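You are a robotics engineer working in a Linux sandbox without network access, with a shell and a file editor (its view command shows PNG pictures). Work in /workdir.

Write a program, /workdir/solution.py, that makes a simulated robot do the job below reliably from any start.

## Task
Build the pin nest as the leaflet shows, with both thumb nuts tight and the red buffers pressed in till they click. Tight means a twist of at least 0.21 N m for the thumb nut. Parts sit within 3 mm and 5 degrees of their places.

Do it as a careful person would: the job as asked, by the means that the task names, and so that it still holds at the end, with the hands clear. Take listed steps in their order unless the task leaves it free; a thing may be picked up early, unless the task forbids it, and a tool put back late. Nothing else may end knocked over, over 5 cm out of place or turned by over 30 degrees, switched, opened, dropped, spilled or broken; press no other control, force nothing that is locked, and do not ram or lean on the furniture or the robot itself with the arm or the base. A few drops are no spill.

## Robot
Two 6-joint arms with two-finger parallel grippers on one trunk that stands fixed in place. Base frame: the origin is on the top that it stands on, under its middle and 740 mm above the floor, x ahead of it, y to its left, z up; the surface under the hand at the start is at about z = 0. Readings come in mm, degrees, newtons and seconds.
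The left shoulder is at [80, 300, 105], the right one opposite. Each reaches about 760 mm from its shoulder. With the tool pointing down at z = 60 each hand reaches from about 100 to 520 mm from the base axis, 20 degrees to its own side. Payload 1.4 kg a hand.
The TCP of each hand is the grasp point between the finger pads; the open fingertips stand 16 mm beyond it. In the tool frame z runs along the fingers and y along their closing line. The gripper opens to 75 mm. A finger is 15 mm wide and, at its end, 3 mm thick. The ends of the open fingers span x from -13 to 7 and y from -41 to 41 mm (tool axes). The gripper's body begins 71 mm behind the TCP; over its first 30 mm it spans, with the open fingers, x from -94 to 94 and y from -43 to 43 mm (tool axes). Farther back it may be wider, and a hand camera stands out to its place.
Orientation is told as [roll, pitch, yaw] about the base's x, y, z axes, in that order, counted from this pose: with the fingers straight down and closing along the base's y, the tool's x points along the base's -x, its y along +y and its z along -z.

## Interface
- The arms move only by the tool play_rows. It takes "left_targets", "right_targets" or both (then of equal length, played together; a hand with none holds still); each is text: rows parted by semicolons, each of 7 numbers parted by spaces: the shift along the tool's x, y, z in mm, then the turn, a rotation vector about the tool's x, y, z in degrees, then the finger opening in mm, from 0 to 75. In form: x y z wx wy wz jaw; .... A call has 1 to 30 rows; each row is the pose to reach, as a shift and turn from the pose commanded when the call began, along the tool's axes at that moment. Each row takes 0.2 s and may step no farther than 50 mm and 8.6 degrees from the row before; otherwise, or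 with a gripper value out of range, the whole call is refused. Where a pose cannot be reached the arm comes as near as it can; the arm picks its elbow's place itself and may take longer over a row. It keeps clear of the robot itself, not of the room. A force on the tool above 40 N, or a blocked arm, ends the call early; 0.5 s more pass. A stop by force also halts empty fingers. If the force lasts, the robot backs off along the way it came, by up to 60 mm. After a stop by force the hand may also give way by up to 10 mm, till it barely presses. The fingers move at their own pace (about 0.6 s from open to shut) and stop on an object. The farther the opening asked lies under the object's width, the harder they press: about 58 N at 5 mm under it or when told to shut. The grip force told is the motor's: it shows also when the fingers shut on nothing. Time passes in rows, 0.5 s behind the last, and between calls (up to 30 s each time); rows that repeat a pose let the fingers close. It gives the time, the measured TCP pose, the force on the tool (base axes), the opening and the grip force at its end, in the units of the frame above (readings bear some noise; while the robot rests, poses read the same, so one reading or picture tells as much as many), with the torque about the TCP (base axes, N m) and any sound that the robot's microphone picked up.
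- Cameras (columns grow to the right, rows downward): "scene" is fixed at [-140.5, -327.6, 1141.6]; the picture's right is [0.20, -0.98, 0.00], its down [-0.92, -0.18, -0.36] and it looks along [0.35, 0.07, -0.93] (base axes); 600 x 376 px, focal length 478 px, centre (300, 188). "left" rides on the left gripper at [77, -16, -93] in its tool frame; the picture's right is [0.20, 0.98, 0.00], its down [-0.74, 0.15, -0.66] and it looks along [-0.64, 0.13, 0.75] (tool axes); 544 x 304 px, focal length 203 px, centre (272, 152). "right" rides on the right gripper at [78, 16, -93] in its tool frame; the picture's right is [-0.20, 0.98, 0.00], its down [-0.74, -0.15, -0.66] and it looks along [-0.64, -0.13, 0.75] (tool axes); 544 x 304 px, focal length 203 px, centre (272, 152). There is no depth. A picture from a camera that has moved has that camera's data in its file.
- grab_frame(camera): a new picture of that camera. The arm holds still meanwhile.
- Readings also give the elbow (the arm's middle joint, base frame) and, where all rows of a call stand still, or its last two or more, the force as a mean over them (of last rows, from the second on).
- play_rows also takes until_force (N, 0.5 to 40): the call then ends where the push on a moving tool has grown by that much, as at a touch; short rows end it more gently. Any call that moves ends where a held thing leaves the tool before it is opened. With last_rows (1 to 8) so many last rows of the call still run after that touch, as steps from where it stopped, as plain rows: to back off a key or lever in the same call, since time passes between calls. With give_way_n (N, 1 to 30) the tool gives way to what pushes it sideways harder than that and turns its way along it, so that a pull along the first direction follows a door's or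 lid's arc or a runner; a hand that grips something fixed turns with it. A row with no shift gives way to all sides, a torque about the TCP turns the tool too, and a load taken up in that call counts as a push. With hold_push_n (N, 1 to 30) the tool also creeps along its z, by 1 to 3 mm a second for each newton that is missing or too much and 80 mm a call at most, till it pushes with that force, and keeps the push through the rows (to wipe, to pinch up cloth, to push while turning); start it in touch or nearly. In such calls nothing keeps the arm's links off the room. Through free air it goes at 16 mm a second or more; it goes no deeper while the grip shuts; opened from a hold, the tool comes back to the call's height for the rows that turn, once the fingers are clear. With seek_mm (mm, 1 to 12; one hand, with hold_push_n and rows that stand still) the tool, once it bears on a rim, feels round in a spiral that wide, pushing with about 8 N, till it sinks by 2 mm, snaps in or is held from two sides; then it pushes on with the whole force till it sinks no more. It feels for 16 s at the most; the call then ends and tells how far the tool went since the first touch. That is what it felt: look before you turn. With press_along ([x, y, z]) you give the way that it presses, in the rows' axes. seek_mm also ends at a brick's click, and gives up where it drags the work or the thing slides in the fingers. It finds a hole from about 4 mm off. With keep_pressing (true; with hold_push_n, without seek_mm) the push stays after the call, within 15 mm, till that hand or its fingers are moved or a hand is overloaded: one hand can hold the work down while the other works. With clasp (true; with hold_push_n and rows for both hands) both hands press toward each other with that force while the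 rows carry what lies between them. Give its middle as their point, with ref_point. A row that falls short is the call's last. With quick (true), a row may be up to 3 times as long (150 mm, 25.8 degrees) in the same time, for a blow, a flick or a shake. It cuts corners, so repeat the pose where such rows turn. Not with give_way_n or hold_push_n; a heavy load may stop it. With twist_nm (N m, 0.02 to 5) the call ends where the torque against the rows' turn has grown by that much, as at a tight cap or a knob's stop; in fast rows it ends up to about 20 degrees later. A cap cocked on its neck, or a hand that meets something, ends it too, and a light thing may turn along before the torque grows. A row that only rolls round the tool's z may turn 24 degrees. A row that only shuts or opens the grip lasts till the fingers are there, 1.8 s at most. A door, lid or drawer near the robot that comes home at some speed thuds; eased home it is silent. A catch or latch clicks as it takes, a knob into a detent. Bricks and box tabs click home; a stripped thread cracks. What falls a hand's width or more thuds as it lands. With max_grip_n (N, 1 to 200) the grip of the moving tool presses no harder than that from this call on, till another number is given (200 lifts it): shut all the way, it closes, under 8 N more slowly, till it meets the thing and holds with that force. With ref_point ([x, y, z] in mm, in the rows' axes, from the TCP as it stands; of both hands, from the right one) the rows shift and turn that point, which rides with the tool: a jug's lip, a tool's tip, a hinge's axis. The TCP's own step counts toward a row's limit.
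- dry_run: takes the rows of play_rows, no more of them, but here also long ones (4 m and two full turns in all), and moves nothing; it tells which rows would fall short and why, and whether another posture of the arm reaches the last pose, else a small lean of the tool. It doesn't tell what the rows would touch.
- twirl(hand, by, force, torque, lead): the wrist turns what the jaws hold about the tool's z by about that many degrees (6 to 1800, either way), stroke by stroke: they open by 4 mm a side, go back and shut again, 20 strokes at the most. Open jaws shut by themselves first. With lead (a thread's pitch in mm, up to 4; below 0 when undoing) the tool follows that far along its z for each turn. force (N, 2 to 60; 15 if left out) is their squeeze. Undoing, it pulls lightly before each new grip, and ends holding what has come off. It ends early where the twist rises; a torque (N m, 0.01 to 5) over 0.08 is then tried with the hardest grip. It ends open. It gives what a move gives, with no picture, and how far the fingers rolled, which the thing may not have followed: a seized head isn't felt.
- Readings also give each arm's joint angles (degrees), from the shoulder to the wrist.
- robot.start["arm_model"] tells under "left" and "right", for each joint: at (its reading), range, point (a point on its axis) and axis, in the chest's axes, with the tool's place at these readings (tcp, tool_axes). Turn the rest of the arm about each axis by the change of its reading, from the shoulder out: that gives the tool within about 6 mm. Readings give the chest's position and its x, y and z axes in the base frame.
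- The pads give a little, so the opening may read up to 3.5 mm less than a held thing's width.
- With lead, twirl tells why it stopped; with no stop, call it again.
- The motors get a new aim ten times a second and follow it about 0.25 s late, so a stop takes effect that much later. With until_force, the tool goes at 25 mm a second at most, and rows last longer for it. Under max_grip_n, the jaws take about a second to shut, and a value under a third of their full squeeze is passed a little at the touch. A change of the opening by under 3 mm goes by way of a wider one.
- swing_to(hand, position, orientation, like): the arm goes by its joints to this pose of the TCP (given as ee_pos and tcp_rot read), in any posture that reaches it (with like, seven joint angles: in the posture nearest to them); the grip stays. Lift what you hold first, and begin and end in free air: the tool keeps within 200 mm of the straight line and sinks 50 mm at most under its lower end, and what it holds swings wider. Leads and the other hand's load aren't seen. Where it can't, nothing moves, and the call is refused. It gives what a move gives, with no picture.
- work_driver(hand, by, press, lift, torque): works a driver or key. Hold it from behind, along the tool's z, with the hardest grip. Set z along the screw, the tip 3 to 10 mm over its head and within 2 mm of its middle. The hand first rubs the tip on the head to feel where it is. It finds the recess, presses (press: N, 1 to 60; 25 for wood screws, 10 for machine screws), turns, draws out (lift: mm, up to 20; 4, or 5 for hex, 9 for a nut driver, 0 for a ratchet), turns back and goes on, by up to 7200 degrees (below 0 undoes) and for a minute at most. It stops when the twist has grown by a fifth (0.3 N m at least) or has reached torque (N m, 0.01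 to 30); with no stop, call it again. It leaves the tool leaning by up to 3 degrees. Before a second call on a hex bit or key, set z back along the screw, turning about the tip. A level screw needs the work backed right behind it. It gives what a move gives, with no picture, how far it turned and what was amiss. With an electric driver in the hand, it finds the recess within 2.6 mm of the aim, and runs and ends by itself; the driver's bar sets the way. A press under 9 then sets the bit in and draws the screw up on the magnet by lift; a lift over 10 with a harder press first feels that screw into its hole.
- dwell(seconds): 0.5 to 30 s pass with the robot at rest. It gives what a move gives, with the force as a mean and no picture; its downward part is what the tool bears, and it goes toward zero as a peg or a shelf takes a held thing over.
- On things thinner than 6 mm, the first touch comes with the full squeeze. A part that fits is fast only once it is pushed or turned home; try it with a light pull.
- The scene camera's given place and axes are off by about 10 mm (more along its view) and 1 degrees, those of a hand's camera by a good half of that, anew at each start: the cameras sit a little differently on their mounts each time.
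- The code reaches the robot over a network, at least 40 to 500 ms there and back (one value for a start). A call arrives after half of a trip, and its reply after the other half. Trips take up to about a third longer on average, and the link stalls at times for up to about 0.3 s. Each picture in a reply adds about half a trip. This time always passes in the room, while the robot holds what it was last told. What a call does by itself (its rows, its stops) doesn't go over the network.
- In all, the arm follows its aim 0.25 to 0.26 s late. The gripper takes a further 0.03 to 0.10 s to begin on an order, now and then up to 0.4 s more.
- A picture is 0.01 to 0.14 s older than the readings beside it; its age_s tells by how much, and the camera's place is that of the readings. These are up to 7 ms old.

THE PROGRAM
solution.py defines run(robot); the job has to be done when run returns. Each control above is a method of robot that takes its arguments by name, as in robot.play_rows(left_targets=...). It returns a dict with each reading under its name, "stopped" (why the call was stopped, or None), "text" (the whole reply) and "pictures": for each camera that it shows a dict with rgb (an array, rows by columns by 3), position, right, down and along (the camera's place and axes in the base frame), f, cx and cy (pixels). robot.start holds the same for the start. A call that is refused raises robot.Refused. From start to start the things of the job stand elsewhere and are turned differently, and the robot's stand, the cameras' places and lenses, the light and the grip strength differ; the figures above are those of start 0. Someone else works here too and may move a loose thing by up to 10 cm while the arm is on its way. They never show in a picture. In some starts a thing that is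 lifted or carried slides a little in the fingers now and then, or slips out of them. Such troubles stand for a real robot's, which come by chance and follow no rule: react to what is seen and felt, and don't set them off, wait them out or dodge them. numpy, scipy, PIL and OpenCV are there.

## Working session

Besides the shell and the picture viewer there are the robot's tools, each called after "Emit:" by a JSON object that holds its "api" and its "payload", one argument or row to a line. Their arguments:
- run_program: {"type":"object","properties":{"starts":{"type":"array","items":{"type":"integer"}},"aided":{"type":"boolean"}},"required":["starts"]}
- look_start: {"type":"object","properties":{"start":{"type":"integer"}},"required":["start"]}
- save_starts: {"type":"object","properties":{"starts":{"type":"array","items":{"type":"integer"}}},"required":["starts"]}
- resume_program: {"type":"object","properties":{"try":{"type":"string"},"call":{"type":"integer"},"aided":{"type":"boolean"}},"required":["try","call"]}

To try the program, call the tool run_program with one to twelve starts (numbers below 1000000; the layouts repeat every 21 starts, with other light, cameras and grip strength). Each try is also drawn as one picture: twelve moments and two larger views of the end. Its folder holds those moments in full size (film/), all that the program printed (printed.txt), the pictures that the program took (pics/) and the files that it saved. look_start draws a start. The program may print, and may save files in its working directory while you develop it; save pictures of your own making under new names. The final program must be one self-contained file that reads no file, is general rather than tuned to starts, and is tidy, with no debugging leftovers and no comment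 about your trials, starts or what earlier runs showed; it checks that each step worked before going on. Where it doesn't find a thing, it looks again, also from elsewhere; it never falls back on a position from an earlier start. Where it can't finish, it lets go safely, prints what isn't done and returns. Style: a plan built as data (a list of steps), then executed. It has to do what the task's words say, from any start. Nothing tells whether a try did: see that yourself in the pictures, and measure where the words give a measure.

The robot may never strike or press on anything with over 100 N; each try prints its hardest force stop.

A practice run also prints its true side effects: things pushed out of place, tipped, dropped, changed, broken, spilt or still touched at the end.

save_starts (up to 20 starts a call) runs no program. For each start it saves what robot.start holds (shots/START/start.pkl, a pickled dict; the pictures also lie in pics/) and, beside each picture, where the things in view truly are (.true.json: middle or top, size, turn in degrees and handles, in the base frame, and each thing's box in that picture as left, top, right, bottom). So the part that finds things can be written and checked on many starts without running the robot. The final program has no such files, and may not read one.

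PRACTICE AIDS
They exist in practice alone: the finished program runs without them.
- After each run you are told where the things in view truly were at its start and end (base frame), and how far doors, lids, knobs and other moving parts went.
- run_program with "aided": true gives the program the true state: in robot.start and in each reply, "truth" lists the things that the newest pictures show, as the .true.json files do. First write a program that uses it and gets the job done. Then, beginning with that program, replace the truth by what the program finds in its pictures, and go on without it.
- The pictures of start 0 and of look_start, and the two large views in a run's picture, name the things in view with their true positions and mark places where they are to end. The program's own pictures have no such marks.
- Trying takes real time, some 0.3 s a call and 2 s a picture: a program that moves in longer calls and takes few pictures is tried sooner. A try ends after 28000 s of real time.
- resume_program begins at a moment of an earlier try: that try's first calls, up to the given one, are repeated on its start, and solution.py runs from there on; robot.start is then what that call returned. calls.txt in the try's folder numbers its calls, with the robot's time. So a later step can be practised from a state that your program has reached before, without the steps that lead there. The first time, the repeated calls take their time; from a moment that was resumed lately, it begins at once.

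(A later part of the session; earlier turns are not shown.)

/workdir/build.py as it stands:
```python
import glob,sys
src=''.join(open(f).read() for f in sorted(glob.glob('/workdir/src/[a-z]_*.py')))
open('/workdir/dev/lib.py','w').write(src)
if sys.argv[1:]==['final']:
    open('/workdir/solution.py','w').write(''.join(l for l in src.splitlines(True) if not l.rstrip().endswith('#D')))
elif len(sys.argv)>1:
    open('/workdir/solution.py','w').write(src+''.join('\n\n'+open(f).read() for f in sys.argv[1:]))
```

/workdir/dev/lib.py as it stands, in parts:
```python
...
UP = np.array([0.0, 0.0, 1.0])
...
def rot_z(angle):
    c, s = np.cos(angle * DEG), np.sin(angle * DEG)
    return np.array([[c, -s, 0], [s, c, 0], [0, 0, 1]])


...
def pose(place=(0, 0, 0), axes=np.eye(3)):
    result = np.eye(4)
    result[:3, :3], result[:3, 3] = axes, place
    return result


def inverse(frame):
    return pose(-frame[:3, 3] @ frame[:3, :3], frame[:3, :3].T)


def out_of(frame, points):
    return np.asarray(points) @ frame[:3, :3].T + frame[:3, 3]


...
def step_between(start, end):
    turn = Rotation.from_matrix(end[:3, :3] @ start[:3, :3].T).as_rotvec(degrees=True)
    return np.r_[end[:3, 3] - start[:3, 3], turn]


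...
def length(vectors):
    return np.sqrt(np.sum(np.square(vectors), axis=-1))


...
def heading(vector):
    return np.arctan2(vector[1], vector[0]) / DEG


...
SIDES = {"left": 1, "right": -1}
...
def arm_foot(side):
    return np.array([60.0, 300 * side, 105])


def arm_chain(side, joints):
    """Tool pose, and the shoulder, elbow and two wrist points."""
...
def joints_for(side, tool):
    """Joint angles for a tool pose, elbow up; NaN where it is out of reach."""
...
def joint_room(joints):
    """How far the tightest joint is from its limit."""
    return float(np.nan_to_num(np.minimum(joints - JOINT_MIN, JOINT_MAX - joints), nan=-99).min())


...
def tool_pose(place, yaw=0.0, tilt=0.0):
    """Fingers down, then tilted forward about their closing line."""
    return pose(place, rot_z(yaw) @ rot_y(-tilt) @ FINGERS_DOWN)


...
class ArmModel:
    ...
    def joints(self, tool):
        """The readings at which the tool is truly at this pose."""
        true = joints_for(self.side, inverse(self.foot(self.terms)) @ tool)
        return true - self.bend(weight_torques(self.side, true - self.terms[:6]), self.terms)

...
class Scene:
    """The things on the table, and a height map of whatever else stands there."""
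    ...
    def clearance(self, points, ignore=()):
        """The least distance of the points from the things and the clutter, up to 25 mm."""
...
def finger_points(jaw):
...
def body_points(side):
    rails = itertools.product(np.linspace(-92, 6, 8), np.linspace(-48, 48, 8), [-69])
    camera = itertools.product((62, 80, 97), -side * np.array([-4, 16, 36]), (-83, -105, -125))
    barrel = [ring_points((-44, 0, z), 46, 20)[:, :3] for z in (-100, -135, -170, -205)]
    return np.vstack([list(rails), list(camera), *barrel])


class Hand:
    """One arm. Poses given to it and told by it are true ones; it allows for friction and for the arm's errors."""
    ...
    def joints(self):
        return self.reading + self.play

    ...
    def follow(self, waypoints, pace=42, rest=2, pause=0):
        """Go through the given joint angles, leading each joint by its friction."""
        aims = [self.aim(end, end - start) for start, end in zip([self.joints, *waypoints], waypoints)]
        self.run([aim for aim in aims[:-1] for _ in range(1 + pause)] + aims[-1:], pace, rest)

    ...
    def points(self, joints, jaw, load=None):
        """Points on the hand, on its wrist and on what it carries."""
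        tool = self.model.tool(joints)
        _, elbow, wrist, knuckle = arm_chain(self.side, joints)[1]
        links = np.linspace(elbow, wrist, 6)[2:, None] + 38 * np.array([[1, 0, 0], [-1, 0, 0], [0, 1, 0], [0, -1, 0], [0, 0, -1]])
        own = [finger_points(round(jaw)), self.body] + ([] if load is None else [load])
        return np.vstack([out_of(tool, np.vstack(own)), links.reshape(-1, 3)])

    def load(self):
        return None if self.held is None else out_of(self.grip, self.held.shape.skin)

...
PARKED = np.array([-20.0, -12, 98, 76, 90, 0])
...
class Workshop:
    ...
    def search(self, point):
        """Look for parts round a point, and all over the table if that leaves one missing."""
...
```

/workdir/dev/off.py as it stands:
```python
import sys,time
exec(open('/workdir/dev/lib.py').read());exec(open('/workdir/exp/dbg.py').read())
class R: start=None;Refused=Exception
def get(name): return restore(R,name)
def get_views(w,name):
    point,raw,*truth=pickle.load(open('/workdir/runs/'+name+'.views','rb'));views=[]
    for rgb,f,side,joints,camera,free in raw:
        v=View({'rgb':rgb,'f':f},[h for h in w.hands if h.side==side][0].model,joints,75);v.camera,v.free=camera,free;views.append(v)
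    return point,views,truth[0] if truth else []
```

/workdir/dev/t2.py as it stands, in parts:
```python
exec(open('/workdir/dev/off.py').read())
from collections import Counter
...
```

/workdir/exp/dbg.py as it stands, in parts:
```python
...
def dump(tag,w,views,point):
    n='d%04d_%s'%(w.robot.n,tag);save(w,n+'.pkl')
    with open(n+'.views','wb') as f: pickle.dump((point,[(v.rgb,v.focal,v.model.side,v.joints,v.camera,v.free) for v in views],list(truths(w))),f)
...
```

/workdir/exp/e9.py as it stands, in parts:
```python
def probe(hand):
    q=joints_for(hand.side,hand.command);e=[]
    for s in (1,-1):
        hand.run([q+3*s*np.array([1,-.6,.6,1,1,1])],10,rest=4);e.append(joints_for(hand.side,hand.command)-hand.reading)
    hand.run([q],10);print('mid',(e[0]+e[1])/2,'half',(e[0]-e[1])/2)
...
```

```bash
cd /workdir && cat > exp/e14.py <<'E'
def run(robot):
    hands=[Hand(robot,n) for n in SIDES]
    for h in hands: h.follow([np.array([h.joints[0], -5, 90, 78, 90, 0]), PARKED], rest=0)
    sc=Scene([h.model for h in hands]);rng=np.random.default_rng(1);out=[]
    while len(out)<620:
        h=hands[len(out)%2]
        mast=len(out)>=480
        c=np.zeros(3) if mast else arm_foot(h.side)*[1,1,0]
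        p=c+rot_z(rng.uniform(-100,100))@[rng.uniform(70,230),0,0]+rng.choice([12,43,43,60,100,140])*UP
        t=tool_pose(p,heading(p-arm_foot(h.side))+rng.uniform(-150,150),rng.choice([0,0,10,-10,20,-20,30,38]))
        j=joints_for(h.side,t)
        if joint_room(j)<3: continue
        gap=sc.clearance(h.points(j,45))
        if gap<1: continue
        st=step_between(pose(),inverse(h.command)@t)
        a=robot.dry_run(**{h.name+'_targets':' '.join('%.2f'%v for v in (*st,45))})
        out.append((h.side,t,j,gap,mast,a['text']))
    pickle.dump(out,open('probe.pkl','wb'));print(len(out))
E
python3 build.py exp/dbg.py exp/e14.py
```

```text
(no output)
```

Emit:
{"api": "run_program", "payload": {
  "starts": [16],
  "aided": true
}}

```text
start 16: the program ran to its end; ended at 36 s after 622 calls; force stops 0; side effects: none; picture: runs/032_start16/film.png
truly, at the start (base frame, mm): brass datum pin middle [102.0, 24.0, 35.0], turned 104.0 degrees; steel nest pin middle [441.0, 91.0, 35.0], turned -100.0 degrees; steel nest pin middle [126.0, 210.0, 35.0], turned -50.0 degrees; steel nest pin middle [166.0, 20.0, 35.0], turned -60.0 degrees; steel nest pin middle [426.0, 255.0, 35.0], turned 145.0 degrees; steel nest pin middle [300.0, 329.0, 35.0], turned -12.0 degrees; steel nest pin middle [440.0, 191.0, 16.0], turned 80.0 degrees; keeper plate middle [399.0, -312.0, 20.0], turned -85.0 degrees; spacer sleeve middle [133.0, -120.0, 6.0], turned 61.0 degrees; thumb nut middle [446.0, -95.0, 8.0], turned -89.0 degrees; push-in buffer middle [276.0, -200.0, 15.0], turned 177.0 degrees; thumb nut middle [439.0, -150.0, 8.0], turned 90.0 degrees; push-in buffer middle [142.0, -425.0, 15.0], turned 15.0 degrees; plate rest middle [399.0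, -312.0, 8.0], turned -85.0 degrees; red light module middle [350.0, 415.0, 15.0], turned -90.0 degrees; pin holder middle [300.0, 210.0, 9.0], turned -90.0 degrees
truly, at the end (base frame, mm): brass datum pin middle [102.0, 24.0, 35.0], turned 104.0 degrees; steel nest pin middle [441.0, 91.0, 35.0], turned -100.0 degrees; steel nest pin middle [126.0, 210.0, 35.0], turned -50.0 degrees; steel nest pin middle [166.0, 20.0, 35.0], turned -60.0 degrees; steel nest pin middle [426.0, 255.0, 35.0], turned 145.0 degrees; steel nest pin middle [300.0, 329.0, 35.0], turned -12.0 degrees; steel nest pin middle [440.0, 191.0, 16.0], turned 80.0 degrees; keeper plate middle [399.0, -312.0, 20.0], turned -85.0 degrees; spacer sleeve middle [133.0, -120.0, 6.0], turned 61.0 degrees; thumb nut middle [446.0, -95.0, 8.0], turned -89.0 degrees; thumb nut middle [439.0, -150.0, 8.0], turned 90.0 degrees; push-in buffer middle [142.0, -425.0, 15.0], turned 15.0 degrees; white light module middle [300.0, 415.0, 15.0], turned -90.0 degrees; buffer holder middle [245.0, -385.0, 8.0], turned -90.0 degrees; red light module middle [250.0, 415.0, 15.0], turned -90.0 degrees; red light module middle [350.0, 415.0, 15.0], turned -90.0 degrees
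620
```

```bash
cd /workdir && cat > dev/t3.py <<'E'
exec(open('/workdir/dev/off.py').read())
D=pickle.load(open('/workdir/runs/032_start16/probe.pkl','rb'))
import re
print(Counter((m,re.sub(r'[-\d.]+','#',t)[t.find('would') if 'would' in t else 0:]) for s,T,j,g,m,t in D).most_common(12))
def seg(p,a,b):
    d=b-a;return length(p-a-np.clip((p-a)@d/(d@d),0,1)[...,None]*d)
for mast in (False,True):
    R=[d for d in D if d[4]==mast];bad=np.array(["robot's body" in d[5] for d in R]);print('mast',mast,len(R),bad.sum())
    feats={}
    for side,T,j,g,m,t in R:
        c=np.zeros(3) if mast else arm_foot(side)*[1,1,0]
        ch=arm_chain(side,j)[1]
        f=dict(gap=g,J2=j[1],J3=-j[2],tcp=length((T[:3,3]-c)[:2]),knuckle=length((ch[3]-c)[:2]),wrist=length((ch[2]-c)[:2]),
               cam=length((out_of(T,(77,-16*side,-93))-c)[:2]),wr_sh=length(ch[2]-ch[0]),kn_sh=length(ch[3]-ch[0]),
               cam_ua=seg(out_of(T,(77,-16*side,-93)),ch[0],ch[1]))
        for k,v in f.items(): feats.setdefault(k,[]).append(v)
    for k,v in feats.items():
        v=np.array(v);e=min((np.sum((v<th)!=bad),th) for th in v);print(k,e,'max of bad',v[bad].max() if bad.any() else None,'min of good',v[~bad].min())
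E
python3 dev/t3.py
```

```text
[((False, 'every row is in reach'), 366), ((True, 'every row is in reach'), 91), ((False, "would fall short: row # (row #: the arm would meet the robot's body; short by # mm and # degrees; no clear posture reaches the last pose from here; it does with the tool turned by [#, #, #] degrees about the base axes)"), 61), ((False, "would fall short: row # (row #: the arm would meet the robot's body; short by # mm and # degrees; no clear posture reaches the last pose from here)"), 26), ((True, 'would fall short: row # (row #: joint # at its end (# is at the shoulder); short by # mm and # degrees; another posture of the arm reaches the last pose)'), 16), ((True, "would fall short: row # (row #: the arm would meet the robot's body; short by # mm and # degrees; another posture of the arm reaches the last pose)"), 12), ((False, "would fall short: row # (row #: the arm would meet the robot's body; short by # mm and # degrees; another posture of the arm reaches the last pose)"), 11), ((True, "would fall short: row # (row #: the arm would meet the robot's body; short by # mm and # degrees; no clear posture reaches the last pose from here; it does with the tool turned by [#, #, #] degrees about the base axes)"), 11), ((False, 'would fall short: row # (row #: joint # at its end (# is at the shoulder); short by # mm and # degrees; another posture of the arm reaches the last pose)'), 9), ((True, "would fall short: row # (row #: the arm would meet the robot's body; short by # mm and # degrees; no clear posture reaches the last pose from here)"), 6), ((False, 'would fall short: row # (row #: joint # at its end (# is at the shoulder); short by # mm and # degrees; no clear posture reaches the last pose from here)'), 2), ((False, 'would fall short: row # (row #: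 joint #, # at its end (# is at the shoulder); short by # mm and # degrees; no clear posture reaches the last pose from here; it does with the tool turned by [#, #, #] degrees about the base axes)'), 2)]
mast False 480 98
gap (np.int64(59), np.float64(12.449227333068848)) max of bad 25.0 min of good 1.0
J2 (np.int64(96), np.float64(-31.229374488332336)) max of bad -0.34227269931408516 min of good -61.34727933105749
J3 (np.int64(80), np.float64(-147.77282436314158)) max of bad -123.02105588349004 min of good -158.6375717785974
tcp (np.int64(70), np.float64(127.70839662123828)) max of bad 212.58036597970005 min of good 74.40945811889092
knuckle (np.int64(77), np.float64(130.77091779486608)) max of bad 242.04584792076088 min of good 31.55197638791266
wrist (np.int64(97), np.float64(128.38051573165706)) max of bad 242.04584792076088 min of good 2.0817434051600743
cam (np.int64(97), np.float64(19.38728026477506)) max of bad 232.51660943623287 min of good 17.015672756753595
wr_sh (np.int64(80), np.float64(201.95146173150758)) max of bad 298.98055211539105 min of good 156.16864570605318
kn_sh (np.int64(67), np.float64(153.30981375513153)) max of bad 236.94117097183366 min of good 131.0568037239234
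cam_ua (np.int64(91), np.float64(52.07124943617637)) max of bad 219.6818547867913 min of good 52.07124943617637
mast True 140 29
gap (np.int64(23), np.float64(6.5)) max of bad 25.0 min of good 1.75
J2 (np.int64(28), np.float64(-28.41679765775963)) max of bad 59.576352160036315 min of good -38.51884568236419
J3 (np.int64(22), np.float64(-141.65215354049317)) max of bad -32.83635848813646 min of good -153.10322018570008
tcp (np.int64(29), np.float64(95.05565901959295)) max of bad 229.79737118693305 min of good 95.05565901959295
knuckle (np.int64(29), np.float64(94.5810811079518)) max of bad 243.08637805019453 min of good 94.5810811079518
wrist (np.int64(28), np.float64(97.43016225389796)) max of bad 243.08637805019453 min of good 97.43016225389796
cam (np.int64(29), np.float64(71.01758088204099)) max of bad 246.17076248018594 min of good 71.01758088204099
wr_sh (np.int64(22), np.float64(226.99046352640187)) max of bad 509.1074706595797 min of good 179.6839616902866
kn_sh (np.int64(22), np.float64(171.99134485018268)) max of bad 491.03482642776606 min of good 141.61892249019118
cam_ua (np.int64(23), np.float64(95.92221743232332)) max of bad 364.4579193396913 min of good 72.59317004925417
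```

```bash
cd /workdir && cat > dev/t3.py <<'E'
exec(open('/workdir/dev/off.py').read())
from scipy.optimize import differential_evolution as de
D=pickle.load(open('/workdir/runs/032_start16/probe.pkl','rb'))
import re
for s,T,j,g,m,t in D:
    if 'at its end' in t and 'no clear' in t: print(s,j.round(),t[34:110])
print()
R=[d for d in D if 'every row' in d[5] or ("robot's body" in d[5] and 'no clear' in d[5])]
bad=np.array(["robot's body" in d[5] for d in R]);mast=np.array([d[4] for d in R])
M=np.diag([1.,-1,1,1])
TS=np.array([T if s>0 else M@T@M for s,T,*_ in R])
for k in np.flatnonzero(bad):
    if R[k][3]>20 or mast[k]: print(int(mast[k]),R[k][0],TS[k][:3,3].round(),'r',length((TS[k][:3,3]-arm_foot(1))[:2]).round(),R[k][2].round(),'gap',R[k][3],re.search(r'short by \S+ mm',R[k][5])[0])
pickle.dump((TS,bad,mast,np.array([d[2] for d in R])),open('dev/probe.pkl','wb'))
E
python3 dev/t3.py | head -70
```

```text
-1 [ 86. -28. 151.  56.  90. -94.]  (row 1: joint 6 at its end (1 is at the shoulder); short by 154.0 mm and 74
-1 [114. -21. 140.  60.  90. -60.]  (row 1: joint 4 at its end (1 is at the shoulder); short by 204.0 mm and 91
1 [  65.  -33.  145.   71.   81. -112.] (row 1: joint 4, 6 at its end (1 is at the shoulder); short by 136.0 mm and 
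1 [-105.  -34.  143.   71.   90.   97.] (row 1: joint 6 at its end (1 is at the shoulder); short by 123.0 mm and 84.
1 [  76.  -17.  145.   61.   72. -114.] (row 1: joint 4, 6 at its end (1 is at the shoulder); short by 181.0 mm and 
1 [  81.  -28.  139.   71.   80. -102.] (row 1: joint 4 at its end (1 is at the shoulder); short by 171.0 mm and 82.
1 [ 84. -26. 153.  45.  53. -76.] (row 1: joint 4 at its end (1 is at the shoulder); short by 291.0 mm and 125
1 [ 69. -38. 138.  81.  80.  83.] (row 1: joint 4 at its end (1 is at the shoulder); short by 152.0 mm and 14.

0 -1 [ 74. 447.  60.] r 148.0 [-102.  -30.  141.   68.   90.   93.] gap 24.0 short by 29.0 mm
0 1 [108. 406.  60.] r 116.0 [-77. -26. 139.  67.  90.  30.] gap 24.0 short by 27.0 mm
0 -1 [ 66. 429.  60.] r 129.0 [-67. -39. 145.  68. 119.  78.] gap 20.5 short by 29.0 mm
0 -1 [120. 171.  60.] r 142.0 [ 46. -32. 142.  68.  60. -87.] gap 22.793594360351562 short by 42.0 mm
0 1 [185. 240.  43.] r 139.0 [ 55. -37. 150.  63. 128.  83.] gap 25.0 short by 12.0 mm
0 -1 [ 61. 436.  60.] r 136.0 [-60. -27. 142.  68.  99. -69.] gap 23.201187133789062 short by 33.0 mm
0 1 [ 64. 444.  60.] r 144.0 [-73. -24. 138.  66.  90. -60.] gap 24.0 short by 29.0 mm
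0 1 [180. 250.  43.] r 130.0 [ 43. -37. 148.  65. 120.  83.] gap 22.75 short by 25.0 mm
0 1 [ 72. 436.  60.] r 137.0 [-113.  -25.  141.   76.   54. -110.] gap 23.266895294189453 short by 40.0 mm
0 -1 [137. 392.  60.] r 120.0 [-69. -32. 142.  69.  90.  65.] gap 23.75 short by 16.0 mm
0 -1 [189. 262.  43.] r 134.0 [ 36. -32. 146.  66.  90. -88.] gap 25.0 short by 9.0 mm
0 -1 [ 96. 178.  60.] r 127.0 [ 29. -28. 146.  70.  72.  64.] gap 22.912797927856445 short by 94.0 mm
0 -1 [178. 263.  43.] r 123.0 [  -3.  -31.  146.   71.   60. -101.] gap 25.0 short by 36.0 mm
0 1 [118. 423.  60.] r 136.0 [-85. -15. 135.  68.  84.  39.] gap 23.201187133789062 short by 11.0 mm
0 -1 [176. 283.  43.] r 118.0 [ 25. -29. 145.  64.  90. -51.] gap 23.75 short by 19.0 mm
0 -1 [ 96. 142.  43.] r 162.0 [114. -25. 149.  59. 110. -82.] gap 23.25 short by 161.0 mm
0 -1 [178. 364.  60.] r 134.0 [-48. -33. 143.  70.  60. -90.] gap 25.0 short by 8.0 mm
0 1 [ 65. 470.  43.] r 170.0 [-123.  -32.  152.   57.   70.   98.] gap 25.0 short by 117.0 mm
1 -1 [-18. 115.  12.] r 201.0 [105. -27. 153.  30.  72. -34.] gap 10.25 short by 235.0 mm
1 -1 [80. 77. 12.] r 224.0 [ 77.  22. 111.  65.  84.  17.] gap 6.25 short by 3.0 mm
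1 1 [  64. -195.   43.] r 495.0 [ 88.  60.  33.  85. 100.  73.] gap 6.0796332359313965 short by 57.0 mm
1 -1 [121. 177.  43.] r 137.0 [ 70. -29. 144.  67. 110.  94.] gap 11.844573974609375 short by 73.0 mm
1 1 [ 15. 207.  60.] r 103.0 [146. -14. 138.  73. 101. -31.] gap 13.596125602722168 short by 194.0 mm
1 -1 [ 56. 122.  43.] r 179.0 [ 92. -18. 138.  51.  89.  -5.] gap 4.25 short by 177.0 mm
1 -1 [ 83. 154.  12.] r 147.0 [108. -18. 149.  53.  99. -68.] gap 11.5 short by 183.0 mm
1 -1 [ -0. 224.  60.] r 97.0 [149. -35. 144.  72.  90. -51.] gap 2.25 short by 204.0 mm
1 -1 [ 81. 191.  60.] r 111.0 [ 51. -11. 136.  72.  80.  30.] gap 22.912797927856445 short by 28.0 mm
1 1 [94. 44. 12.] r 258.0 [ 81.   3. 127.  40.  93.  20.] gap 2.5 short by 8.0 mm
1 1 [ 78. 146.  12.] r 155.0 [ 82.   1. 134.  56.  90.   3.] gap 7.0 short by 170.0 mm
1 1 [ 75. 158.  43.] r 143.0 [102. -30. 145.  65.  90. -90.] gap 14.0 short by 161.0 mm
1 -1 [ -5. 187.  12.] r 130.0 [101. -33. 154.  59.  90.  98.] gap 2.25 short by 192.0 mm
1 -1 [ 199. -115.   12.] r 438.0 [ 80.  47.  67.  76. 127. 106.] gap 1.8976749181747437 short by 12.0 mm
1 -1 [ 81. 164.  12.] r 137.0 [ 52.  -3. 142.  57.  77.  41.] gap 5.25 short by 49.0 mm
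1 1 [ 62. 164.  60.] r 136.0 [ 73. -26. 139.  67.  90.  58.] gap 24.0 short by 94.0 mm
1 1 [ 74. 126.  12.] r 175.0 [113.  -0. 139.  53. 106. -54.] gap 6.5 short by 209.0 mm
```

```bash
cd /workdir && cat > dev/t4.py <<'E'
exec(open('/workdir/dev/off.py').read())
from scipy.optimize import differential_evolution as de
TS,bad,mast,J=pickle.load(open('dev/probe.pkl','rb'))
keep=(J[:,0]<80)&(J[:,0]>-125)&(length((TS[:,:3,3]-arm_foot(1))[:,:2])<235)
TS,bad=TS[keep],bad[keep];print(len(TS),bad.sum())
own=np.vstack([finger_points(45)[::3],body_points(1)])
P=np.array([out_of(T,own) for T in TS])-arm_foot(1)*[1,1,0]
def box(P,hx,hy,h,cx=0): return length(np.maximum(np.stack([abs(P[...,0]-cx)-hx,abs(P[...,1])-hy,P[...,2]-h],-1),0)).min(1)
def cyl(P,r,h,cx=0): return length(np.maximum(np.stack([np.hypot(P[...,0]-cx,P[...,1])-r,P[...,2]-h],-1),0)).min(1)
def loss(d): return np.mean(np.where(bad,2,1)/(1+np.exp(np.clip(np.where(bad,-d,d)/3,-30,30))))
def rep(n,d): print(n,'missed bad',(d[bad]>0).sum(),np.sort(d[bad])[::-1][:8],'blocked good',(d[~bad]<0).sum(),np.sort(d[~bad])[:8])
f=lambda v:box(P,*v[:4])-v[4]
r=de(lambda v:loss(f(v)),[(0,120),(0,160),(0,200),(-30,30),(1,90)],seed=0,maxiter=25,popsize=10,polish=False);print(r.x,r.fun);rep('box',f(r.x))
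f=lambda v:cyl(P,*v[:3])-v[3]
r=de(lambda v:loss(f(v)),[(0,160),(0,200),(-30,30),(1,120)],seed=0,maxiter=25,popsize=10,polish=False);print(r.x,r.fun);rep('cyl',f(r.x))
# one sphere on the hand against a box
f=lambda v:box((TS[:,:3,:3]@v[5:8]+TS[:,:3,3]-arm_foot(1)*[1,1,0])[:,None],*v[:4])-v[4]
r=de(lambda v:loss(f(v)),[(0,120),(0,160),(0,200),(-30,30),(1,150),(-90,90),(-20,20),(-150,10)],seed=0,maxiter=150,popsize=15,polish=False);print(r.x,r.fun);rep('sphere-box',f(r.x))
E
time python3 dev/t4.py
```

```text
444 80
[ 1.18 33.39 40.62  4.78 82.73] 0.1123716341560367
box missed bad 8 [75.26 14.05  3.87  3.86  2.93  2.86  0.6   0.59] blocked good 31 [-29.5  -26.82 -23.68 -22.98 -19.28 -19.22 -18.28 -17.44]
[103.11  78.66 -28.71  15.44] 0.11603004624400069
cyl missed bad 7 [63.75 26.83  2.23  2.15  0.89  0.75  0.73 -0.08] blocked good 30 [-15.44 -15.44 -15.44 -15.44 -15.44 -15.44 -15.44 -15.44]
[  1.25  29.42  81.17  -1.48 132.33 -27.71   0.93 -46.31] 0.0844119535726656
sphere-box missed bad 8 [100.81  56.2   50.66  29.88  21.18   5.68   2.54   0.4 ] blocked good 12 [-12.6  -12.57 -12.07 -10.53 -10.14  -9.36  -8.89  -7.14]
real	0m7.388s
user	0m7.527s
sys	0m0.060s
```

```bash
cd /workdir && cat >> dev/t4.py <<'E'
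JJ=J[keep];d=f(r.x)
for k in np.flatnonzero(bad&(d>-3)): print(d[k].round(),TS[k][:3,3].round(),JJ[k].round(),(out_of(TS[k],(80,-16,-100))-arm_foot(1)*[1,1,0]).round(),(out_of(TS[k],(-28,0,-46))-arm_foot(1)*[1,1,0]).round())
pt=lambda v:(TS[:,:3,:3]@np.array(v)+TS[:,:3,3]-arm_foot(1)*[1,1,0])[:,None]
for c in ((-28,0,-46),(-25,0,-40),(-20,0,-40),(-30,0,-60)):
  for R,h in ((150,90),(155,80),(158,70),(145,100)):
    d=cyl(pt(c),0,h)-R;print(c,R,h,'missed',(d[bad]>0).sum(),'blocked',(d[~bad]<0).sum())
E
python3 dev/t4.py | tail -n +8
```

```text
0.0 [144. 310. 100.] [ 12. -15. 130.  84.  95. -15.] [ 40.  15. 221.] [121. -10. 134.]
51.0 [167. 484.  12.] [-75. -25. 154.  27.  60. -48.] [ -5. 126.  42.] [101. 182.  65.]
3.0 [ 61. 450.  12.] [-67. -11. 144.  53.  98. -52.] [-55. 119. 124.] [ 35. 159.  52.]
21.0 [209. 231.  60.] [  5. -46. 150.  50.  60. -47.] [71. 30. 90.] [146. -63. 113.]
-3.0 [155. 286.  60.] [ 15. -19. 138.  71.  91.  -8.] [ 32.  -5. 172.] [128. -28. 100.]
56.0 [206. 431.  12.] [-43. -21. 148.  34.  86. -12.] [59. 63. 79.] [155. 136.  65.]
6.0 [103. 138.  60.] [ 58. -46. 151.  48.  62. -42.] [ 62. -38.  90.] [  44. -156.  113.]
-3.0 [163. 246. 100.] [  5. -37. 135.  84.  60. -94.] [104.  66. 147.] [103. -55. 154.]
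30.0 [183. 385.  12.] [-36. -11. 141.  50.  90.   4.] [ 73.  21. 112.] [145. 104.  58.]
-2.0 [165. 410.  60.] [-30. -55. 153.  51. 113.  33.] [ 75. -12.  90.] [103. 104. 113.]
101.0 [80. 77. 12.] [ 77.  22. 111.  65.  84.  17.] [ -15. -196.  133.] [  41. -259.   46.]
(-28, 0, -46) 150 90 missed 13 blocked 29
(-28, 0, -46) 155 80 missed 10 blocked 35
(-28, 0, -46) 158 70 missed 8 blocked 35
(-28, 0, -46) 145 100 missed 19 blocked 23
(-25, 0, -40) 150 90 missed 13 blocked 32
(-25, 0, -40) 155 80 missed 8 blocked 37
(-25, 0, -40) 158 70 missed 7 blocked 38
(-25, 0, -40) 145 100 missed 17 blocked 24
(-20, 0, -40) 150 90 missed 13 blocked 38
(-20, 0, -40) 155 80 missed 7 blocked 41
(-20, 0, -40) 158 70 missed 7 blocked 44
(-20, 0, -40) 145 100 missed 15 blocked 29
(-30, 0, -60) 150 90 missed 12 blocked 27
(-30, 0, -60) 155 80 missed 10 blocked 27
(-30, 0, -60) 158 70 missed 10 blocked 27
(-30, 0, -60) 145 100 missed 18 blocked 19
```

```bash
cd /workdir && ls exp; grep -l -i -E "swung|swing|pivot" runs/*/printed.txt; grep -h -E "eased|swung" runs/030*/printed.txt | cut -c1-110 | head -40; for f in exp/e[1-5].py; do echo "## $f"; grep -n -i -E "max_grip" $f | head -5; done
```

```text
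dbg.py
e1.py
e10.py
e11.py
e12.py
e13.py
e14.py
e2.py
e3.py
e4.py
e5.py
e6.py
e7.py
e8.py
e9.py
short.py
runs/004_start7/printed.txt
runs/023_start1/printed.txt
runs/030_start16/printed.txt
runs/030_start25/printed.txt
   eased to 7.4
   swung to 81.93336615757828 lean 99.96121379910154 [ 2.46  0.43 47.48]
   eased to 6.0
   swung to 48.43212444446303 lean 66.43392567348697 [ 2.44  0.23 46.25]
   eased to 5.7
   swung to 39.10222768237744 lean 57.26703617164196 [ 2.13  0.33 46.28]
   eased to 7.9
   swung to 105.29721039037992 lean 124.60048546147154 [ 0.36 -0.15 41.75]
   eased to 5.9
   swung to 96.44299071461026 lean 114.8814317735532 [-1.36 -0.44 40.94]
   eased to 5.5
   swung to 89.17508284241669 lean 107.59791399755768 [-2.78 -0.46 40.91]
   eased to 6.6
   swung to 71.58891373669246 lean 89.71687885465828 [ 2.68  0.28 46.3 ]
   eased to 6.9
   swung to 54.321987115589685 lean 72.49034495119649 [ 2.03  0.27 45.82]
   eased to 5.2
   swung to 43.91015267889097 lean 62.38213088656425 [ 1.76  0.21 45.71]
   eased to 5.2
   swung to 40.24309197718563 lean 57.829165794776976 [ 0.78 -0.26 48.02]
   eased to 7.2
   swung to 39.2892751882542 lean 57.13779665199886 [ 0.92 -0.2  47.96]
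   eased to 5.6
   swung to 34.44067481656289 lean 52.29691855931545 [ 0.98 -0.21 47.68]
## exp/e1.py
## exp/e2.py
## exp/e3.py
## exp/e4.py
## exp/e5.py
```

```bash
cd /workdir && grep -l max_grip exp/*.py dev/*.py old* 2>/dev/null; for r in 008 009 010 011 012 013 014; do echo "## $r"; head -c 1300 runs/${r}_start16/printed.txt | cut -c1-170; done
```

```text
exp/e11.py
exp/e12.py
exp/e8.py
dev/lib.py
## 008
 t 3.3 cmd [-4. -4. -4. -4. -4. -4.] read [-3.73 -3.22 -4.72 -3.49 -3.27 -3.27] F [4.3 1.8 2.9]
 t 4.5 cmd [0. 0. 0. 0. 0. 0.] read [-0.22 -0.65 -0.65 -0.49 -0.52 -0.72] F [ 0.3 -0.9  1.8]
wait t 5.3 cmd [0. 0. 0. 0. 0. 0.] read [-0.19 -0.68 -0.63 -0.49 -0.42 -0.59] F [ 0.4 -1.3  2. ]
dwell [-0.17 -0.64 -0.59 -0.46 -0.42 -0.57]
 t 9.8 cmd [0.1 0.1 0.1 0.1 0.1 0.1] read [-0.18 -0.32 -0.68 -0.2  -0.41 -0.48] F [-0.8 -0.6  0.7]
 t 10.8 cmd [0.2 0.2 0.2 0.2 0.2 0.2] read [-0.21 -0.32 -0.66 -0.22 -0.41 -0.51] F [-0.2 -1.1  2.3]
 t 11.7 cmd [0.3 0.3 0.3 0.3 0.3 0.3] read [-0.14 -0.16 -0.3  -0.24 -0.4  -0.24] F [-0.3 -1.1  1.8]
 t 12.7 cmd [0.5 0.5 0.5 0.5 0.5 0.5] read [ 0.26 -0.16 -0.03 -0.11 -0.   -0.24] F [ 1.3 -0.9  1.9]
 t 13.7 cmd [0.7 0.7 0.7 0.7 0.7 0.7] read [ 0.25 -0.16  0.13  0.02  0.   -0.05] F [ 0.6 -1.5  2.7]
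 t 14.6 cmd [1. 1. 1. 1. 1. 1.] read [0.67 0.16 0.52 0.42 0.39 0.47] F [-0.1 -2.   2.4]
 t 15.6 cmd [0.7 0.7 0.7 0.7 0.7 0.7] read [0.6  0.27 0.52 0.41 0.39 0.4 ] F [-2.1 -0.2  0.7]
 t 16.5 cmd [0.4 0.4 0.4 0.4 0.4 0.4] read [0.38 0.23 0.49 0.38 0.29 0.28] F [-0.5 -0.8 -0.1]
 t 17.5 cmd [0.1 0.1 0.1 0.1 0.1 0.1] read [0.38 0.3  0.41 0.4  0.29 0.28] F [-0.2  0.8 -0.7]
 t 18.5 cmd [-0.2 -0.2 -0.2 -0.2 -0.2 -0.2] read [0.03 0.22 0.41 0.37 0.2  0.23] F [-0.8  1.1 -1.2]
 
## 009
brass pin False 731 [(0.82, [104, 22, 35]), (0.32, [109, 11, 35]), (0.32, [100, 32, 33])]
steel pin False 49505 [(0.73, [430, 250, 34]), (0.72, [168, 17, 35]), (0.71, [129, 208, 36]), (0.69, [444, 86, 34]), (0.59, [304, 326, 35]), (0.4, [517, -191, 33]), (0.36
sleeve False 16795 [(0.86, [133, -123, 7]), (0.85, [202, -257, 6]), (0.52, [286, 772, 6]), (0.5, [282, 676, 5])]
nut False 12480 [(0.87, [446, -100, 7]), (0.85, [438, -155, 7]), (0.72, [399, -358, 18]), (0.71, [393, -275, 18])]
buffer False 152 [(0.82, [275, -203, 14]), (0.82, [275, -203, 14]), (0.8, [139, -427, 14]), (0.62, [278, -207, 13])]
steel pin True 22683 [(0.75, [443, 186, 15]), (0.45, [285, 698, 14]), (0.4, [524, -203, 15])]
survey done 82.6
mounting plate [ 60. 300.  10.]; mounting plate [  60. -300.   10.]; arm [ 60. 300.  75.]; arm [  60. -300.   75.]; mast [  0.   0. 200.]; base [311. -54.   9.]; keeper [
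## 010
brass pin False 780 [(0.82, [104, 22, 35]), (0.32, [283, 732, 35]), (0.3, [109, 11, 36])]
steel pin False 49258 [(0.74, [430, 250, 34]), (0.74, [168, 17, 35]), (0.72, [129, 208, 35]), (0.69, [444, 86, 34]), (0.59, [304, 326, 35]), (0.4, [518, -192, 33]), (0.4,
sleeve False 16874 [(0.85, [202, -256, 6]), (0.85, [133, -123, 6]), (0.57, [284, 768, 7]), (0.57, [203, -263, 6])]
nut False 12315 [(0.87, [446, -100, 7]), (0.85, [438, -155, 7]), (0.7, [450, -105, 4]), (0.46, [426, 187, 7])]
buffer False 151 [(0.82, [275, -203, 14]), (0.82, [275, -203, 14]), (0.8, [140, -427, 15]), (0.8, [140, -427, 15])]
steel pin True 22547 [(0.75, [443, 186, 15]), (0.46, [283, 705, 15]), (0.44, [521, -197, 18])]
survey done 82.1
mounting plate [ 60. 300.  10.]; mounting plate [  60. -300.   10.]; arm [ 60. 300.  75.]; arm [  60. -300.   75.]; mast [  0.   0. 200.]; base [311. -54.   9.]; keeper [
## 011
saved s0.pkl at call 52
   #1 part score 0.70 seen 1.00 moved [ 2.89 -0.64 -0.51  0.04 -0.1  -0.01]
   settle [ 3.9  -1.84 -1.62] [-0.48  0.07  0.32 -0.1   0.4  -0.24]
   settle [-3.23 -1.02 -1.45] [ 0.46  0.07  0.29 -0.07 -0.22 -0.24]
   settle [ 0.14  0.65 -0.08] [-0.09  0.07 -0.08 -0.07 -0.22 -0.24]
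   width 26.8 53.8
   #2 held score 0.70 seen 0.64 moved [-0.72 -2.04 -0.64 -0.45  0.93 -0.11]
   grip [ 0.03 -0.36  6.1 ] [-0.01 -0.02 -1.  ]
saved s1.pkl at call 60
   #3 held score 0.67 seen 0.65 moved [-0.09  0.12 -0.51 -0.1   0.59 -0.01]
   grip [-0.31 -0.44  6.62] [-0.02 -0.02 -1.  ]
   #4 base score 0.79 seen 0.63 moved [-1.92 -0.38  1.52  0.11  0.13  0.29]
   settle [-0.94  0.88  6.7 ] [ 0.18 -1.13 -0.03  0.38 -0.1  -0.23]
   settle [0.15 0.09 4.15] [-0.05 -0.7  -0.03  0.21 -0.1  -0.23]
   settle [-0.17 -0.27  2.17] [-0.05 -0.34 -0.04  0.21 -0.1  -0.23]
   settle [0.34 0.33 2.  ] [-0.05 -0.32 -0.04  0.05 -0.11 -0.23]
   settle [0.27 0.23 0.17] [-0.05  0.05 -0.12  0.05 -0.11 -0.23]
saved s2.pkl at call 67
   #5 held score 0.70 seen 0.65 moved [ 0.02  0.13  0.04  0.17 -0.12  0.01]
   grip [-0.29 -0.39  6.58] [-0.02 -0.03 -1.  ]
   #6 base score 0.80 seen 0.63 moved [-0.64 -0.99  1.23  0.05  0.11  0.16]
   on base [-1.5   1.02  3.35] 0.20301535808973922
   truth brass datum pi
## 012
   #1 held score 0.70 seen 0.65 moved [ 0.02  0.11  0.06  0.15 -0.13  0.01]
   grip [-0.27 -0.39  6.56] [-0.02 -0.03 -1.  ]
   #2 base score 0.80 seen 0.63 moved [-0.63 -0.95  1.33  0.06  0.1   0.18]
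   hover on base [-1.51  0.99  3.37] [-0.2  -0.08 57.3 ]
   truth brass datum pin [307.0, -50.0, 57.0] 2
   settle [ 1.71  3.19 -4.64] [ 0.13  1.05 -0.46 -0.48 -0.1  -0.11]
   settle [-0.59 -0.27 -3.69] [-0.    0.6   0.05 -0.1  -0.1  -0.11]
6 None [ 6.15 -0.32 -1.13] [1.17, 0.13, 1.07] [ 0.25  0.29  0.34  0.1  -0.15 -0.22]
9 None [ 6.2  -0.27 -1.23] [2.38, 1.45, 3.62] [ 0.25  0.27  1.07 -0.75 -0.25 -0.3 ]
12 None [ 6.28 -0.19 -1.74] [4.44, 4.29, 6.96] [ 0.32  0.44  1.48 -1.74 -0.26 -0.42]
   #3 held score 0.67 seen 0.65 moved [ 0.29  0.17 -0.4  -0.07  0.06 -0.  ]
   grip [-0.65 -0.45  6.96] [-0.02 -0.02 -1.  ]
   #4 base score 0.77 seen 0.60 moved [-0.31 -0.86  0.88  0.16  0.15  0.01]
   touch12 on base [ 6.21  0.48 -1.32] [ 0.09  0.25 57.3 ]
   truth brass datum pin [315.0, -51.0, 53.0] 1
16 None [ 6.3   0.23 -2.85] [4.25, 4.55, 9.94] [ 0.21  1.27  1.84 -2.31 -0.39 -0.44]
22 None [ 6.26  0.18 -3.38] [3.36, 3.85, 13.23] [ 0.14  2.23  2.3  -3.12 -0.54 -0.5 ]
30 None [ 6.11  0.01 -4.35] [2.28, 2.58, 18.12] [ 0.14  3.49  3.35 -4.64 -0.57 -0.61]
   #5 held score 0.69 seen 0.64 moved [ 0.
## 013
bias [-0.03 -1.17 -0.45  1.14 -0.06 -0.14]
     start [-1.48  1.03  3.82] [-0.53 -0.22] [([307.0, -50.0, 57.0], 2)]
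== offset [0. 0. 0.]
     trim [-0.24  0.48] [ 0.02 -0.06  0.06 -0.05  0.51 -0.01]
     trim [-0.3   0.04] [ 0.02 -0.07  0.09 -0.13 -0.09  0.02]
     down from 4.0 [-1.19 -1.01  1.66] [-0.02  0.52  0.03  0.15 -0.06 -0.01] [-2.41, -2.34, -2.07]
     landed [-0.91 -0.51  1.57] [-0.55  0.6 ] [([308.0, -51.0, 55.0], 2)]
     wiggle 1.2 [-4.14 -2.59 -0.17] [-3.9, -4.0, -3.9]
     wiggle 2 [-2.85 -1.73 -0.35] [-2.1, -2.0, -2.7]
     wiggle 3 [-3.51 -2.42 -0.47] [-1.7, -2.8, -1.9]
     hover [-2.25  0.79  3.13] [0.18 0.19] [([307.0, -50.0, 57.0], 1)]
== offset [1.06 1.06 0.  ]
     trim [-0.64  0.6 ] [ 0.06 -0.08  0.23 -0.18  0.51  0.07]
     trim [-0.67  0.34] [-0.04  0.03 -0.07 -0.46  0.03 -0.04]
     down from 2.6 [-0.37  0.63  0.95] [-0.09  0.37  0.04  0.27 -0.26 -0.09] [-3.32, -3.41, -3.16]
     landed [-0.12  1.07  1.52] [-0.25  0.25] [([309.0, -50.0, 55.0], 1)]
     wiggle 1.2 [-2.08 -0.64  1.13] [-4.2, -3.8, -3.1]
     wiggle 2 [-3.37 -0.34  1.15] [-2.1, -1.6, -1.8]
     wiggle 3 [-3.9  -0.89  1.21] [-2.0, -2.8, -2.7]
     hover [-2.12  0.52  2.49] [0.51 0.53] [([308.0, -50.0, 56.0], 1)]
== offset [-1.06  1.06  0.  ]
     trim [-0.34  0.1 ] [ 0.04 -0.06  0.24 -0.21
## 014
     start [-1.48  1.03  3.82] [-0.53 -0.22] [([307.0, -50.0, 57.0], 2)]
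== offset [0. 0. 0.]
   trim [-0.24  0.48] [-0.68  0.68 -0.78  0.78]
   trim [-0.34 -0.03] [-0.77  0.64 -0.77  0.8 ]
   trim [ 0.12 -0.03] [-0.74  0.66 -0.77  0.8 ]
     down 2.03 [-0.67 -0.94 -6.27] [ 0.08  1.69  0.18 -0.16 -0.04 -0.11] [-2.63, -3.4, -2.46]
   settle [1.91 2.09 0.8 ] [-0.36 -0.89  0.88 -1.31 -0.69 -0.4 ]
   settle [0.36 0.05 3.47] [ 0.03 -0.62  0.03  0.09  0.1  -0.11]
   settle [0.56 0.25 2.83] [ 0.03 -0.45 -0.07  0.09  0.1  -0.11]
     hover [0.27 1.69 5.5 ] [-0.24 -0.34] [([309.0, -49.0, 59.0], 1)]
== offset [1.06 1.06 0.  ]
   trim [-0.28  0.26] [-0.68  0.68 -0.71  0.83]
   trim [-0.05 -0.16] [-0.61  0.71 -0.75  0.72]
     down 2.2 [ 0.39 -0.54 -3.13] [ 0.04  1.46  0.1   0.03 -0.11  0.05] [-2.4, -2.58, -1.26]
   settle [ 0.66  1.5  -1.26] [-0.11 -0.84  1.32 -1.55 -0.36 -0.09]
     hover [-0.91 -1.27  6.17] [0.52 1.21] [([309.0, -51.0, 59.0], 1)]
== offset [-1.06  1.06  0.  ]
   trim [-0.6  -0.49] [-0.61  0.71 -0.75  0.72]
   trim [-0.33  0.06] [-0.8   0.63 -0.71  0.74]
   trim [0.41 0.06] [-0.54  0.74 -0.71  0.74]
   trim [0.1  0.06] [-0.48  0.89 -0.71  0.74]
     down 2.35 [-2.41 -0.08 -2.13] [ 0.06  1.47  0.07  0.26 -0.03 -0.03] [-1.92, -1.84, -0.95]
     landed [-1.85  0.03 -1.36] [1.
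```

```bash
cd /workdir && cat exp/e8.py | cut -c1-200; grep -v -E "^   (trim|settle|#)" runs/022_start5/printed.txt | cut -c1-130 | head -24
```

```text
def over(w,hand,thing,h,d,x,way=1):
    yaw=heading(thing.pose[:3,2])+(0 if way>0 else 180)
    return tool_pose(out_of(thing.pose,[0,0,h]),yaw)@pose((-x,0,-d))
def swung(w,hand,thing,d):
    view=hand.look();tool=hand.tool;best=None
    for tilt in range(-100,101,10):
        guess=tool@inverse(tool_pose((0,0,46),0,tilt)@pose((0,0,-d)))
        to_part = lever(guess[:3, 3] - out_of(tool, [0, 0, d]));axes = np.kron(np.eye(2), tool[:3, :3])
        doubt = to_part @ (axes @ spread(3, 0.7, 3, 1.5, 6, 2) @ axes.T) @ to_part.T
        fit=fit_outline([view],PIN,guess,doubt,(8,6,4,3,2,2))
        if best is None or fit.score>best.score: best=fit
    p=into(best.pose,out_of(tool,[0,0,d]))
    t=[t for t in w.robot.truth if 'pin' in t['name'] and length(np.array(t['centre'][:2])-tool[:2,3])<50]
    print('t',hand.reply['time'],'score %.2f lean %.1f'%(best.score,lean_of(best.pose)),'pad in pin',np.hypot(*p[:2]).round(1),p[2].round(1),'middle in tool',into(tool,out_of(best.pose,[0,0,35])),'mid
def run(robot):
    w=restore(robot,'017_start1/s0.pkl');hand=w.hands[0]
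    thing=[t for t in w.scene.named('steel pin') if lean_of(t.pose)>20][1]
    H,D,F,X,WAY=46,7,4,-7,-1
    tool=over(w,hand,thing,H,D,X,WAY);hand.jaw=46
    w.travel(hand,raised(tool,45))
    thing.pose=w.see_part(hand.look(),thing).pose
    tool=over(w,hand,thing,H,D,X,WAY)
    hand.slide(raised(tool,5));hand.settle(tool,[0,0,D],2)
    thing.pose=w.see_part(hand.look(),thing).pose
    tool=over(w,hand,thing,H,D,X,WAY);save(w,'a.pkl')
    hand.settle(tool,[0,0,D],1.2)
    hand.set_jaw(0,max_grip_n=200);print(hand.opening,hand.reply['left_gripper_force'])
    swung(w,hand,thing,D)
    print(hand.slide(raised(hand.tool,50),15),hand.opening)
    swung(w,hand,thing,D)
    hand.set_jaw(0,max_grip_n=F);print(hand.opening,hand.reply['left_gripper_force'],extra(hand.reply))
    swung(w,hand,thing,D)
    for k in range(3):
        hand.note(w.robot.dwell(seconds=2));swung(w,hand,thing,D)
    hand.set_jaw(0,max_grip_n=200);print(hand.opening,hand.reply['left_gripper_force'],extra(hand.reply))
    swung(w,hand,thing,D)
time: 220.6
left_ee_pos: [276.3, 384.2, 198.1]
left_tcp_rot: [1.2, -18.2, 20.0]
left_force: [-0.2, -0.3, 0.0]
left_ft_torque: [-0.02, 0.01, 0.03]
left_gripper_width: 33.9
left_gripper_force: 0.0
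left_joint angles: [-20.4, -13.4, 0.0, 99.1, 76.1, 91.0, -0.4]
left_elbow: [20.9, 285.9, 361.8]
right_ee_pos: [347.2, -92.1, 161.7]
right_tcp_rot: [1.9, -10.7, 20.3]
right_force: [2.9, -0.5, 3.4]
right_ft_torque: [0.09, 0.11, -0.08]
right_gripper_width: 0.0
right_gripper_force: 34.5
right_joint angles: [34.5, 18.5, 0.0, 73.7, 76.9, 90.7, 14.0]
right_elbow: [146.0, -241.1, 354.9]
right joints allow a turn about the tool's z of: [110.0, -130.0]
chest position: [0.0, -0.1, 105.2]
chest axes: [[1.0, 0.0001, 0.0], [-0.0001, 1.0, 0.0], [0.0, 0.0, 1.0]]
stopped in row 8 (right hand): the held thing left the tool; the commanded pose is now the measured one
mid [ 0.4  -0.   -1.22  0.83  0.73  3.8 ] half [ 0.46 -0.72  0.23  0.98  0.47  0.83]
time: 228.0
left_ee_pos: [276.3, 384.3, 198.1]
```

```bash
cd /workdir && grep -h -E "^t [0-9.]+ score" runs/01[89]*/printed.txt runs/02[0-2]*/printed.txt | cut -c1-100 | head -30; grep -v -E "^   (trim|settle|#)" runs/019_start1/printed.txt | cut -c1-110 | head -14
```

```text
t 97.5 score 0.64 lean 98.0 pad in pin 2.4 45.8 middle in tool [10.35 -0.09  2.16] mid [118.15 458.1
t 100.0 score 0.74 lean 56.6 pad in pin 1.1 46.3 middle in tool [ 8.94  0.51 13.06] mid [117.62 453.
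t 102.5 score 0.77 lean 40.5 pad in pin 0.4 47.8 middle in tool [ 8.35  0.39 15.68] mid [117.07 449.
t 106.2 score 0.73 lean 32.0 pad in pin 0.5 48.3 middle in tool [ 6.9   0.4  17.42] mid [115.65 450.
t 110.2 score 0.68 lean 29.4 pad in pin 0.7 48.6 middle in tool [ 6.3   0.44 18.12] mid [114.96 450.
t 114.0 score 0.71 lean 28.5 pad in pin 0.7 48.7 middle in tool [ 6.24  0.47 18.21] mid [115.11 450.
t 117.8 score 0.71 lean 28.3 pad in pin 0.7 48.8 middle in tool [ 6.17  0.46 18.35] mid [115.33 451.
t 97.5 score 0.55 lean 75.4 pad in pin 4.4 48.0 middle in tool [-13.67   0.34   5.98] mid [110.61 46
t 99.9 score 0.58 lean 75.0 pad in pin 4.2 48.9 middle in tool [-14.49   0.47   6.5 ] mid [110.24 46
t 100.9 score 0.75 lean 49.4 pad in pin 2.3 49.8 middle in tool [-12.77  -0.25  14.74] mid [108.41 4
t 103.7 score 0.69 lean 29.1 pad in pin 2.9 45.1 middle in tool [-7.45 -0.32 14.44] mid [103.44 460.
t 106.5 score 0.66 lean 28.1 pad in pin 3.0 46.6 middle in tool [-8.16  0.45 15.72] mid [104.44 461.
t 109.5 score 0.67 lean 28.4 pad in pin 2.9 45.6 middle in tool [-7.69  0.11 14.92] mid [103.9  461.
t 111.0 score 0.69 lean 27.9 pad in pin 2.7 45.3 middle in tool [-7.19 -0.25 14.86] mid [103.38 461.
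27.2 4.7
t 97.5 score 0.64 lean 98.0 pad in pin 2.4 45.8 middle in tool [10.35 -0.09  2.16] mid [118.15 458.1   16.56] 
None 26.9
t 100.0 score 0.74 lean 56.6 pad in pin 1.1 46.3 middle in tool [ 8.94  0.51 13.06] mid [117.62 453.72  26.09]
None 27.1
t 102.5 score 0.77 lean 40.5 pad in pin 0.4 47.8 middle in tool [ 8.35  0.39 15.68] mid [117.07 449.39  42.31]
t 106.2 score 0.73 lean 32.0 pad in pin 0.5 48.3 middle in tool [ 6.9   0.4  17.42] mid [115.65 450.16  41.23]
t 110.2 score 0.68 lean 29.4 pad in pin 0.7 48.6 middle in tool [ 6.3   0.44 18.12] mid [114.96 450.61  40.78]
t 114.0 score 0.71 lean 28.5 pad in pin 0.7 48.7 middle in tool [ 6.24  0.47 18.21] mid [115.11 450.97  41.03]
t 117.8 score 0.71 lean 28.3 pad in pin 0.7 48.8 middle in tool [ 6.17  0.46 18.35] mid [115.33 451.48  41.2 ]
```

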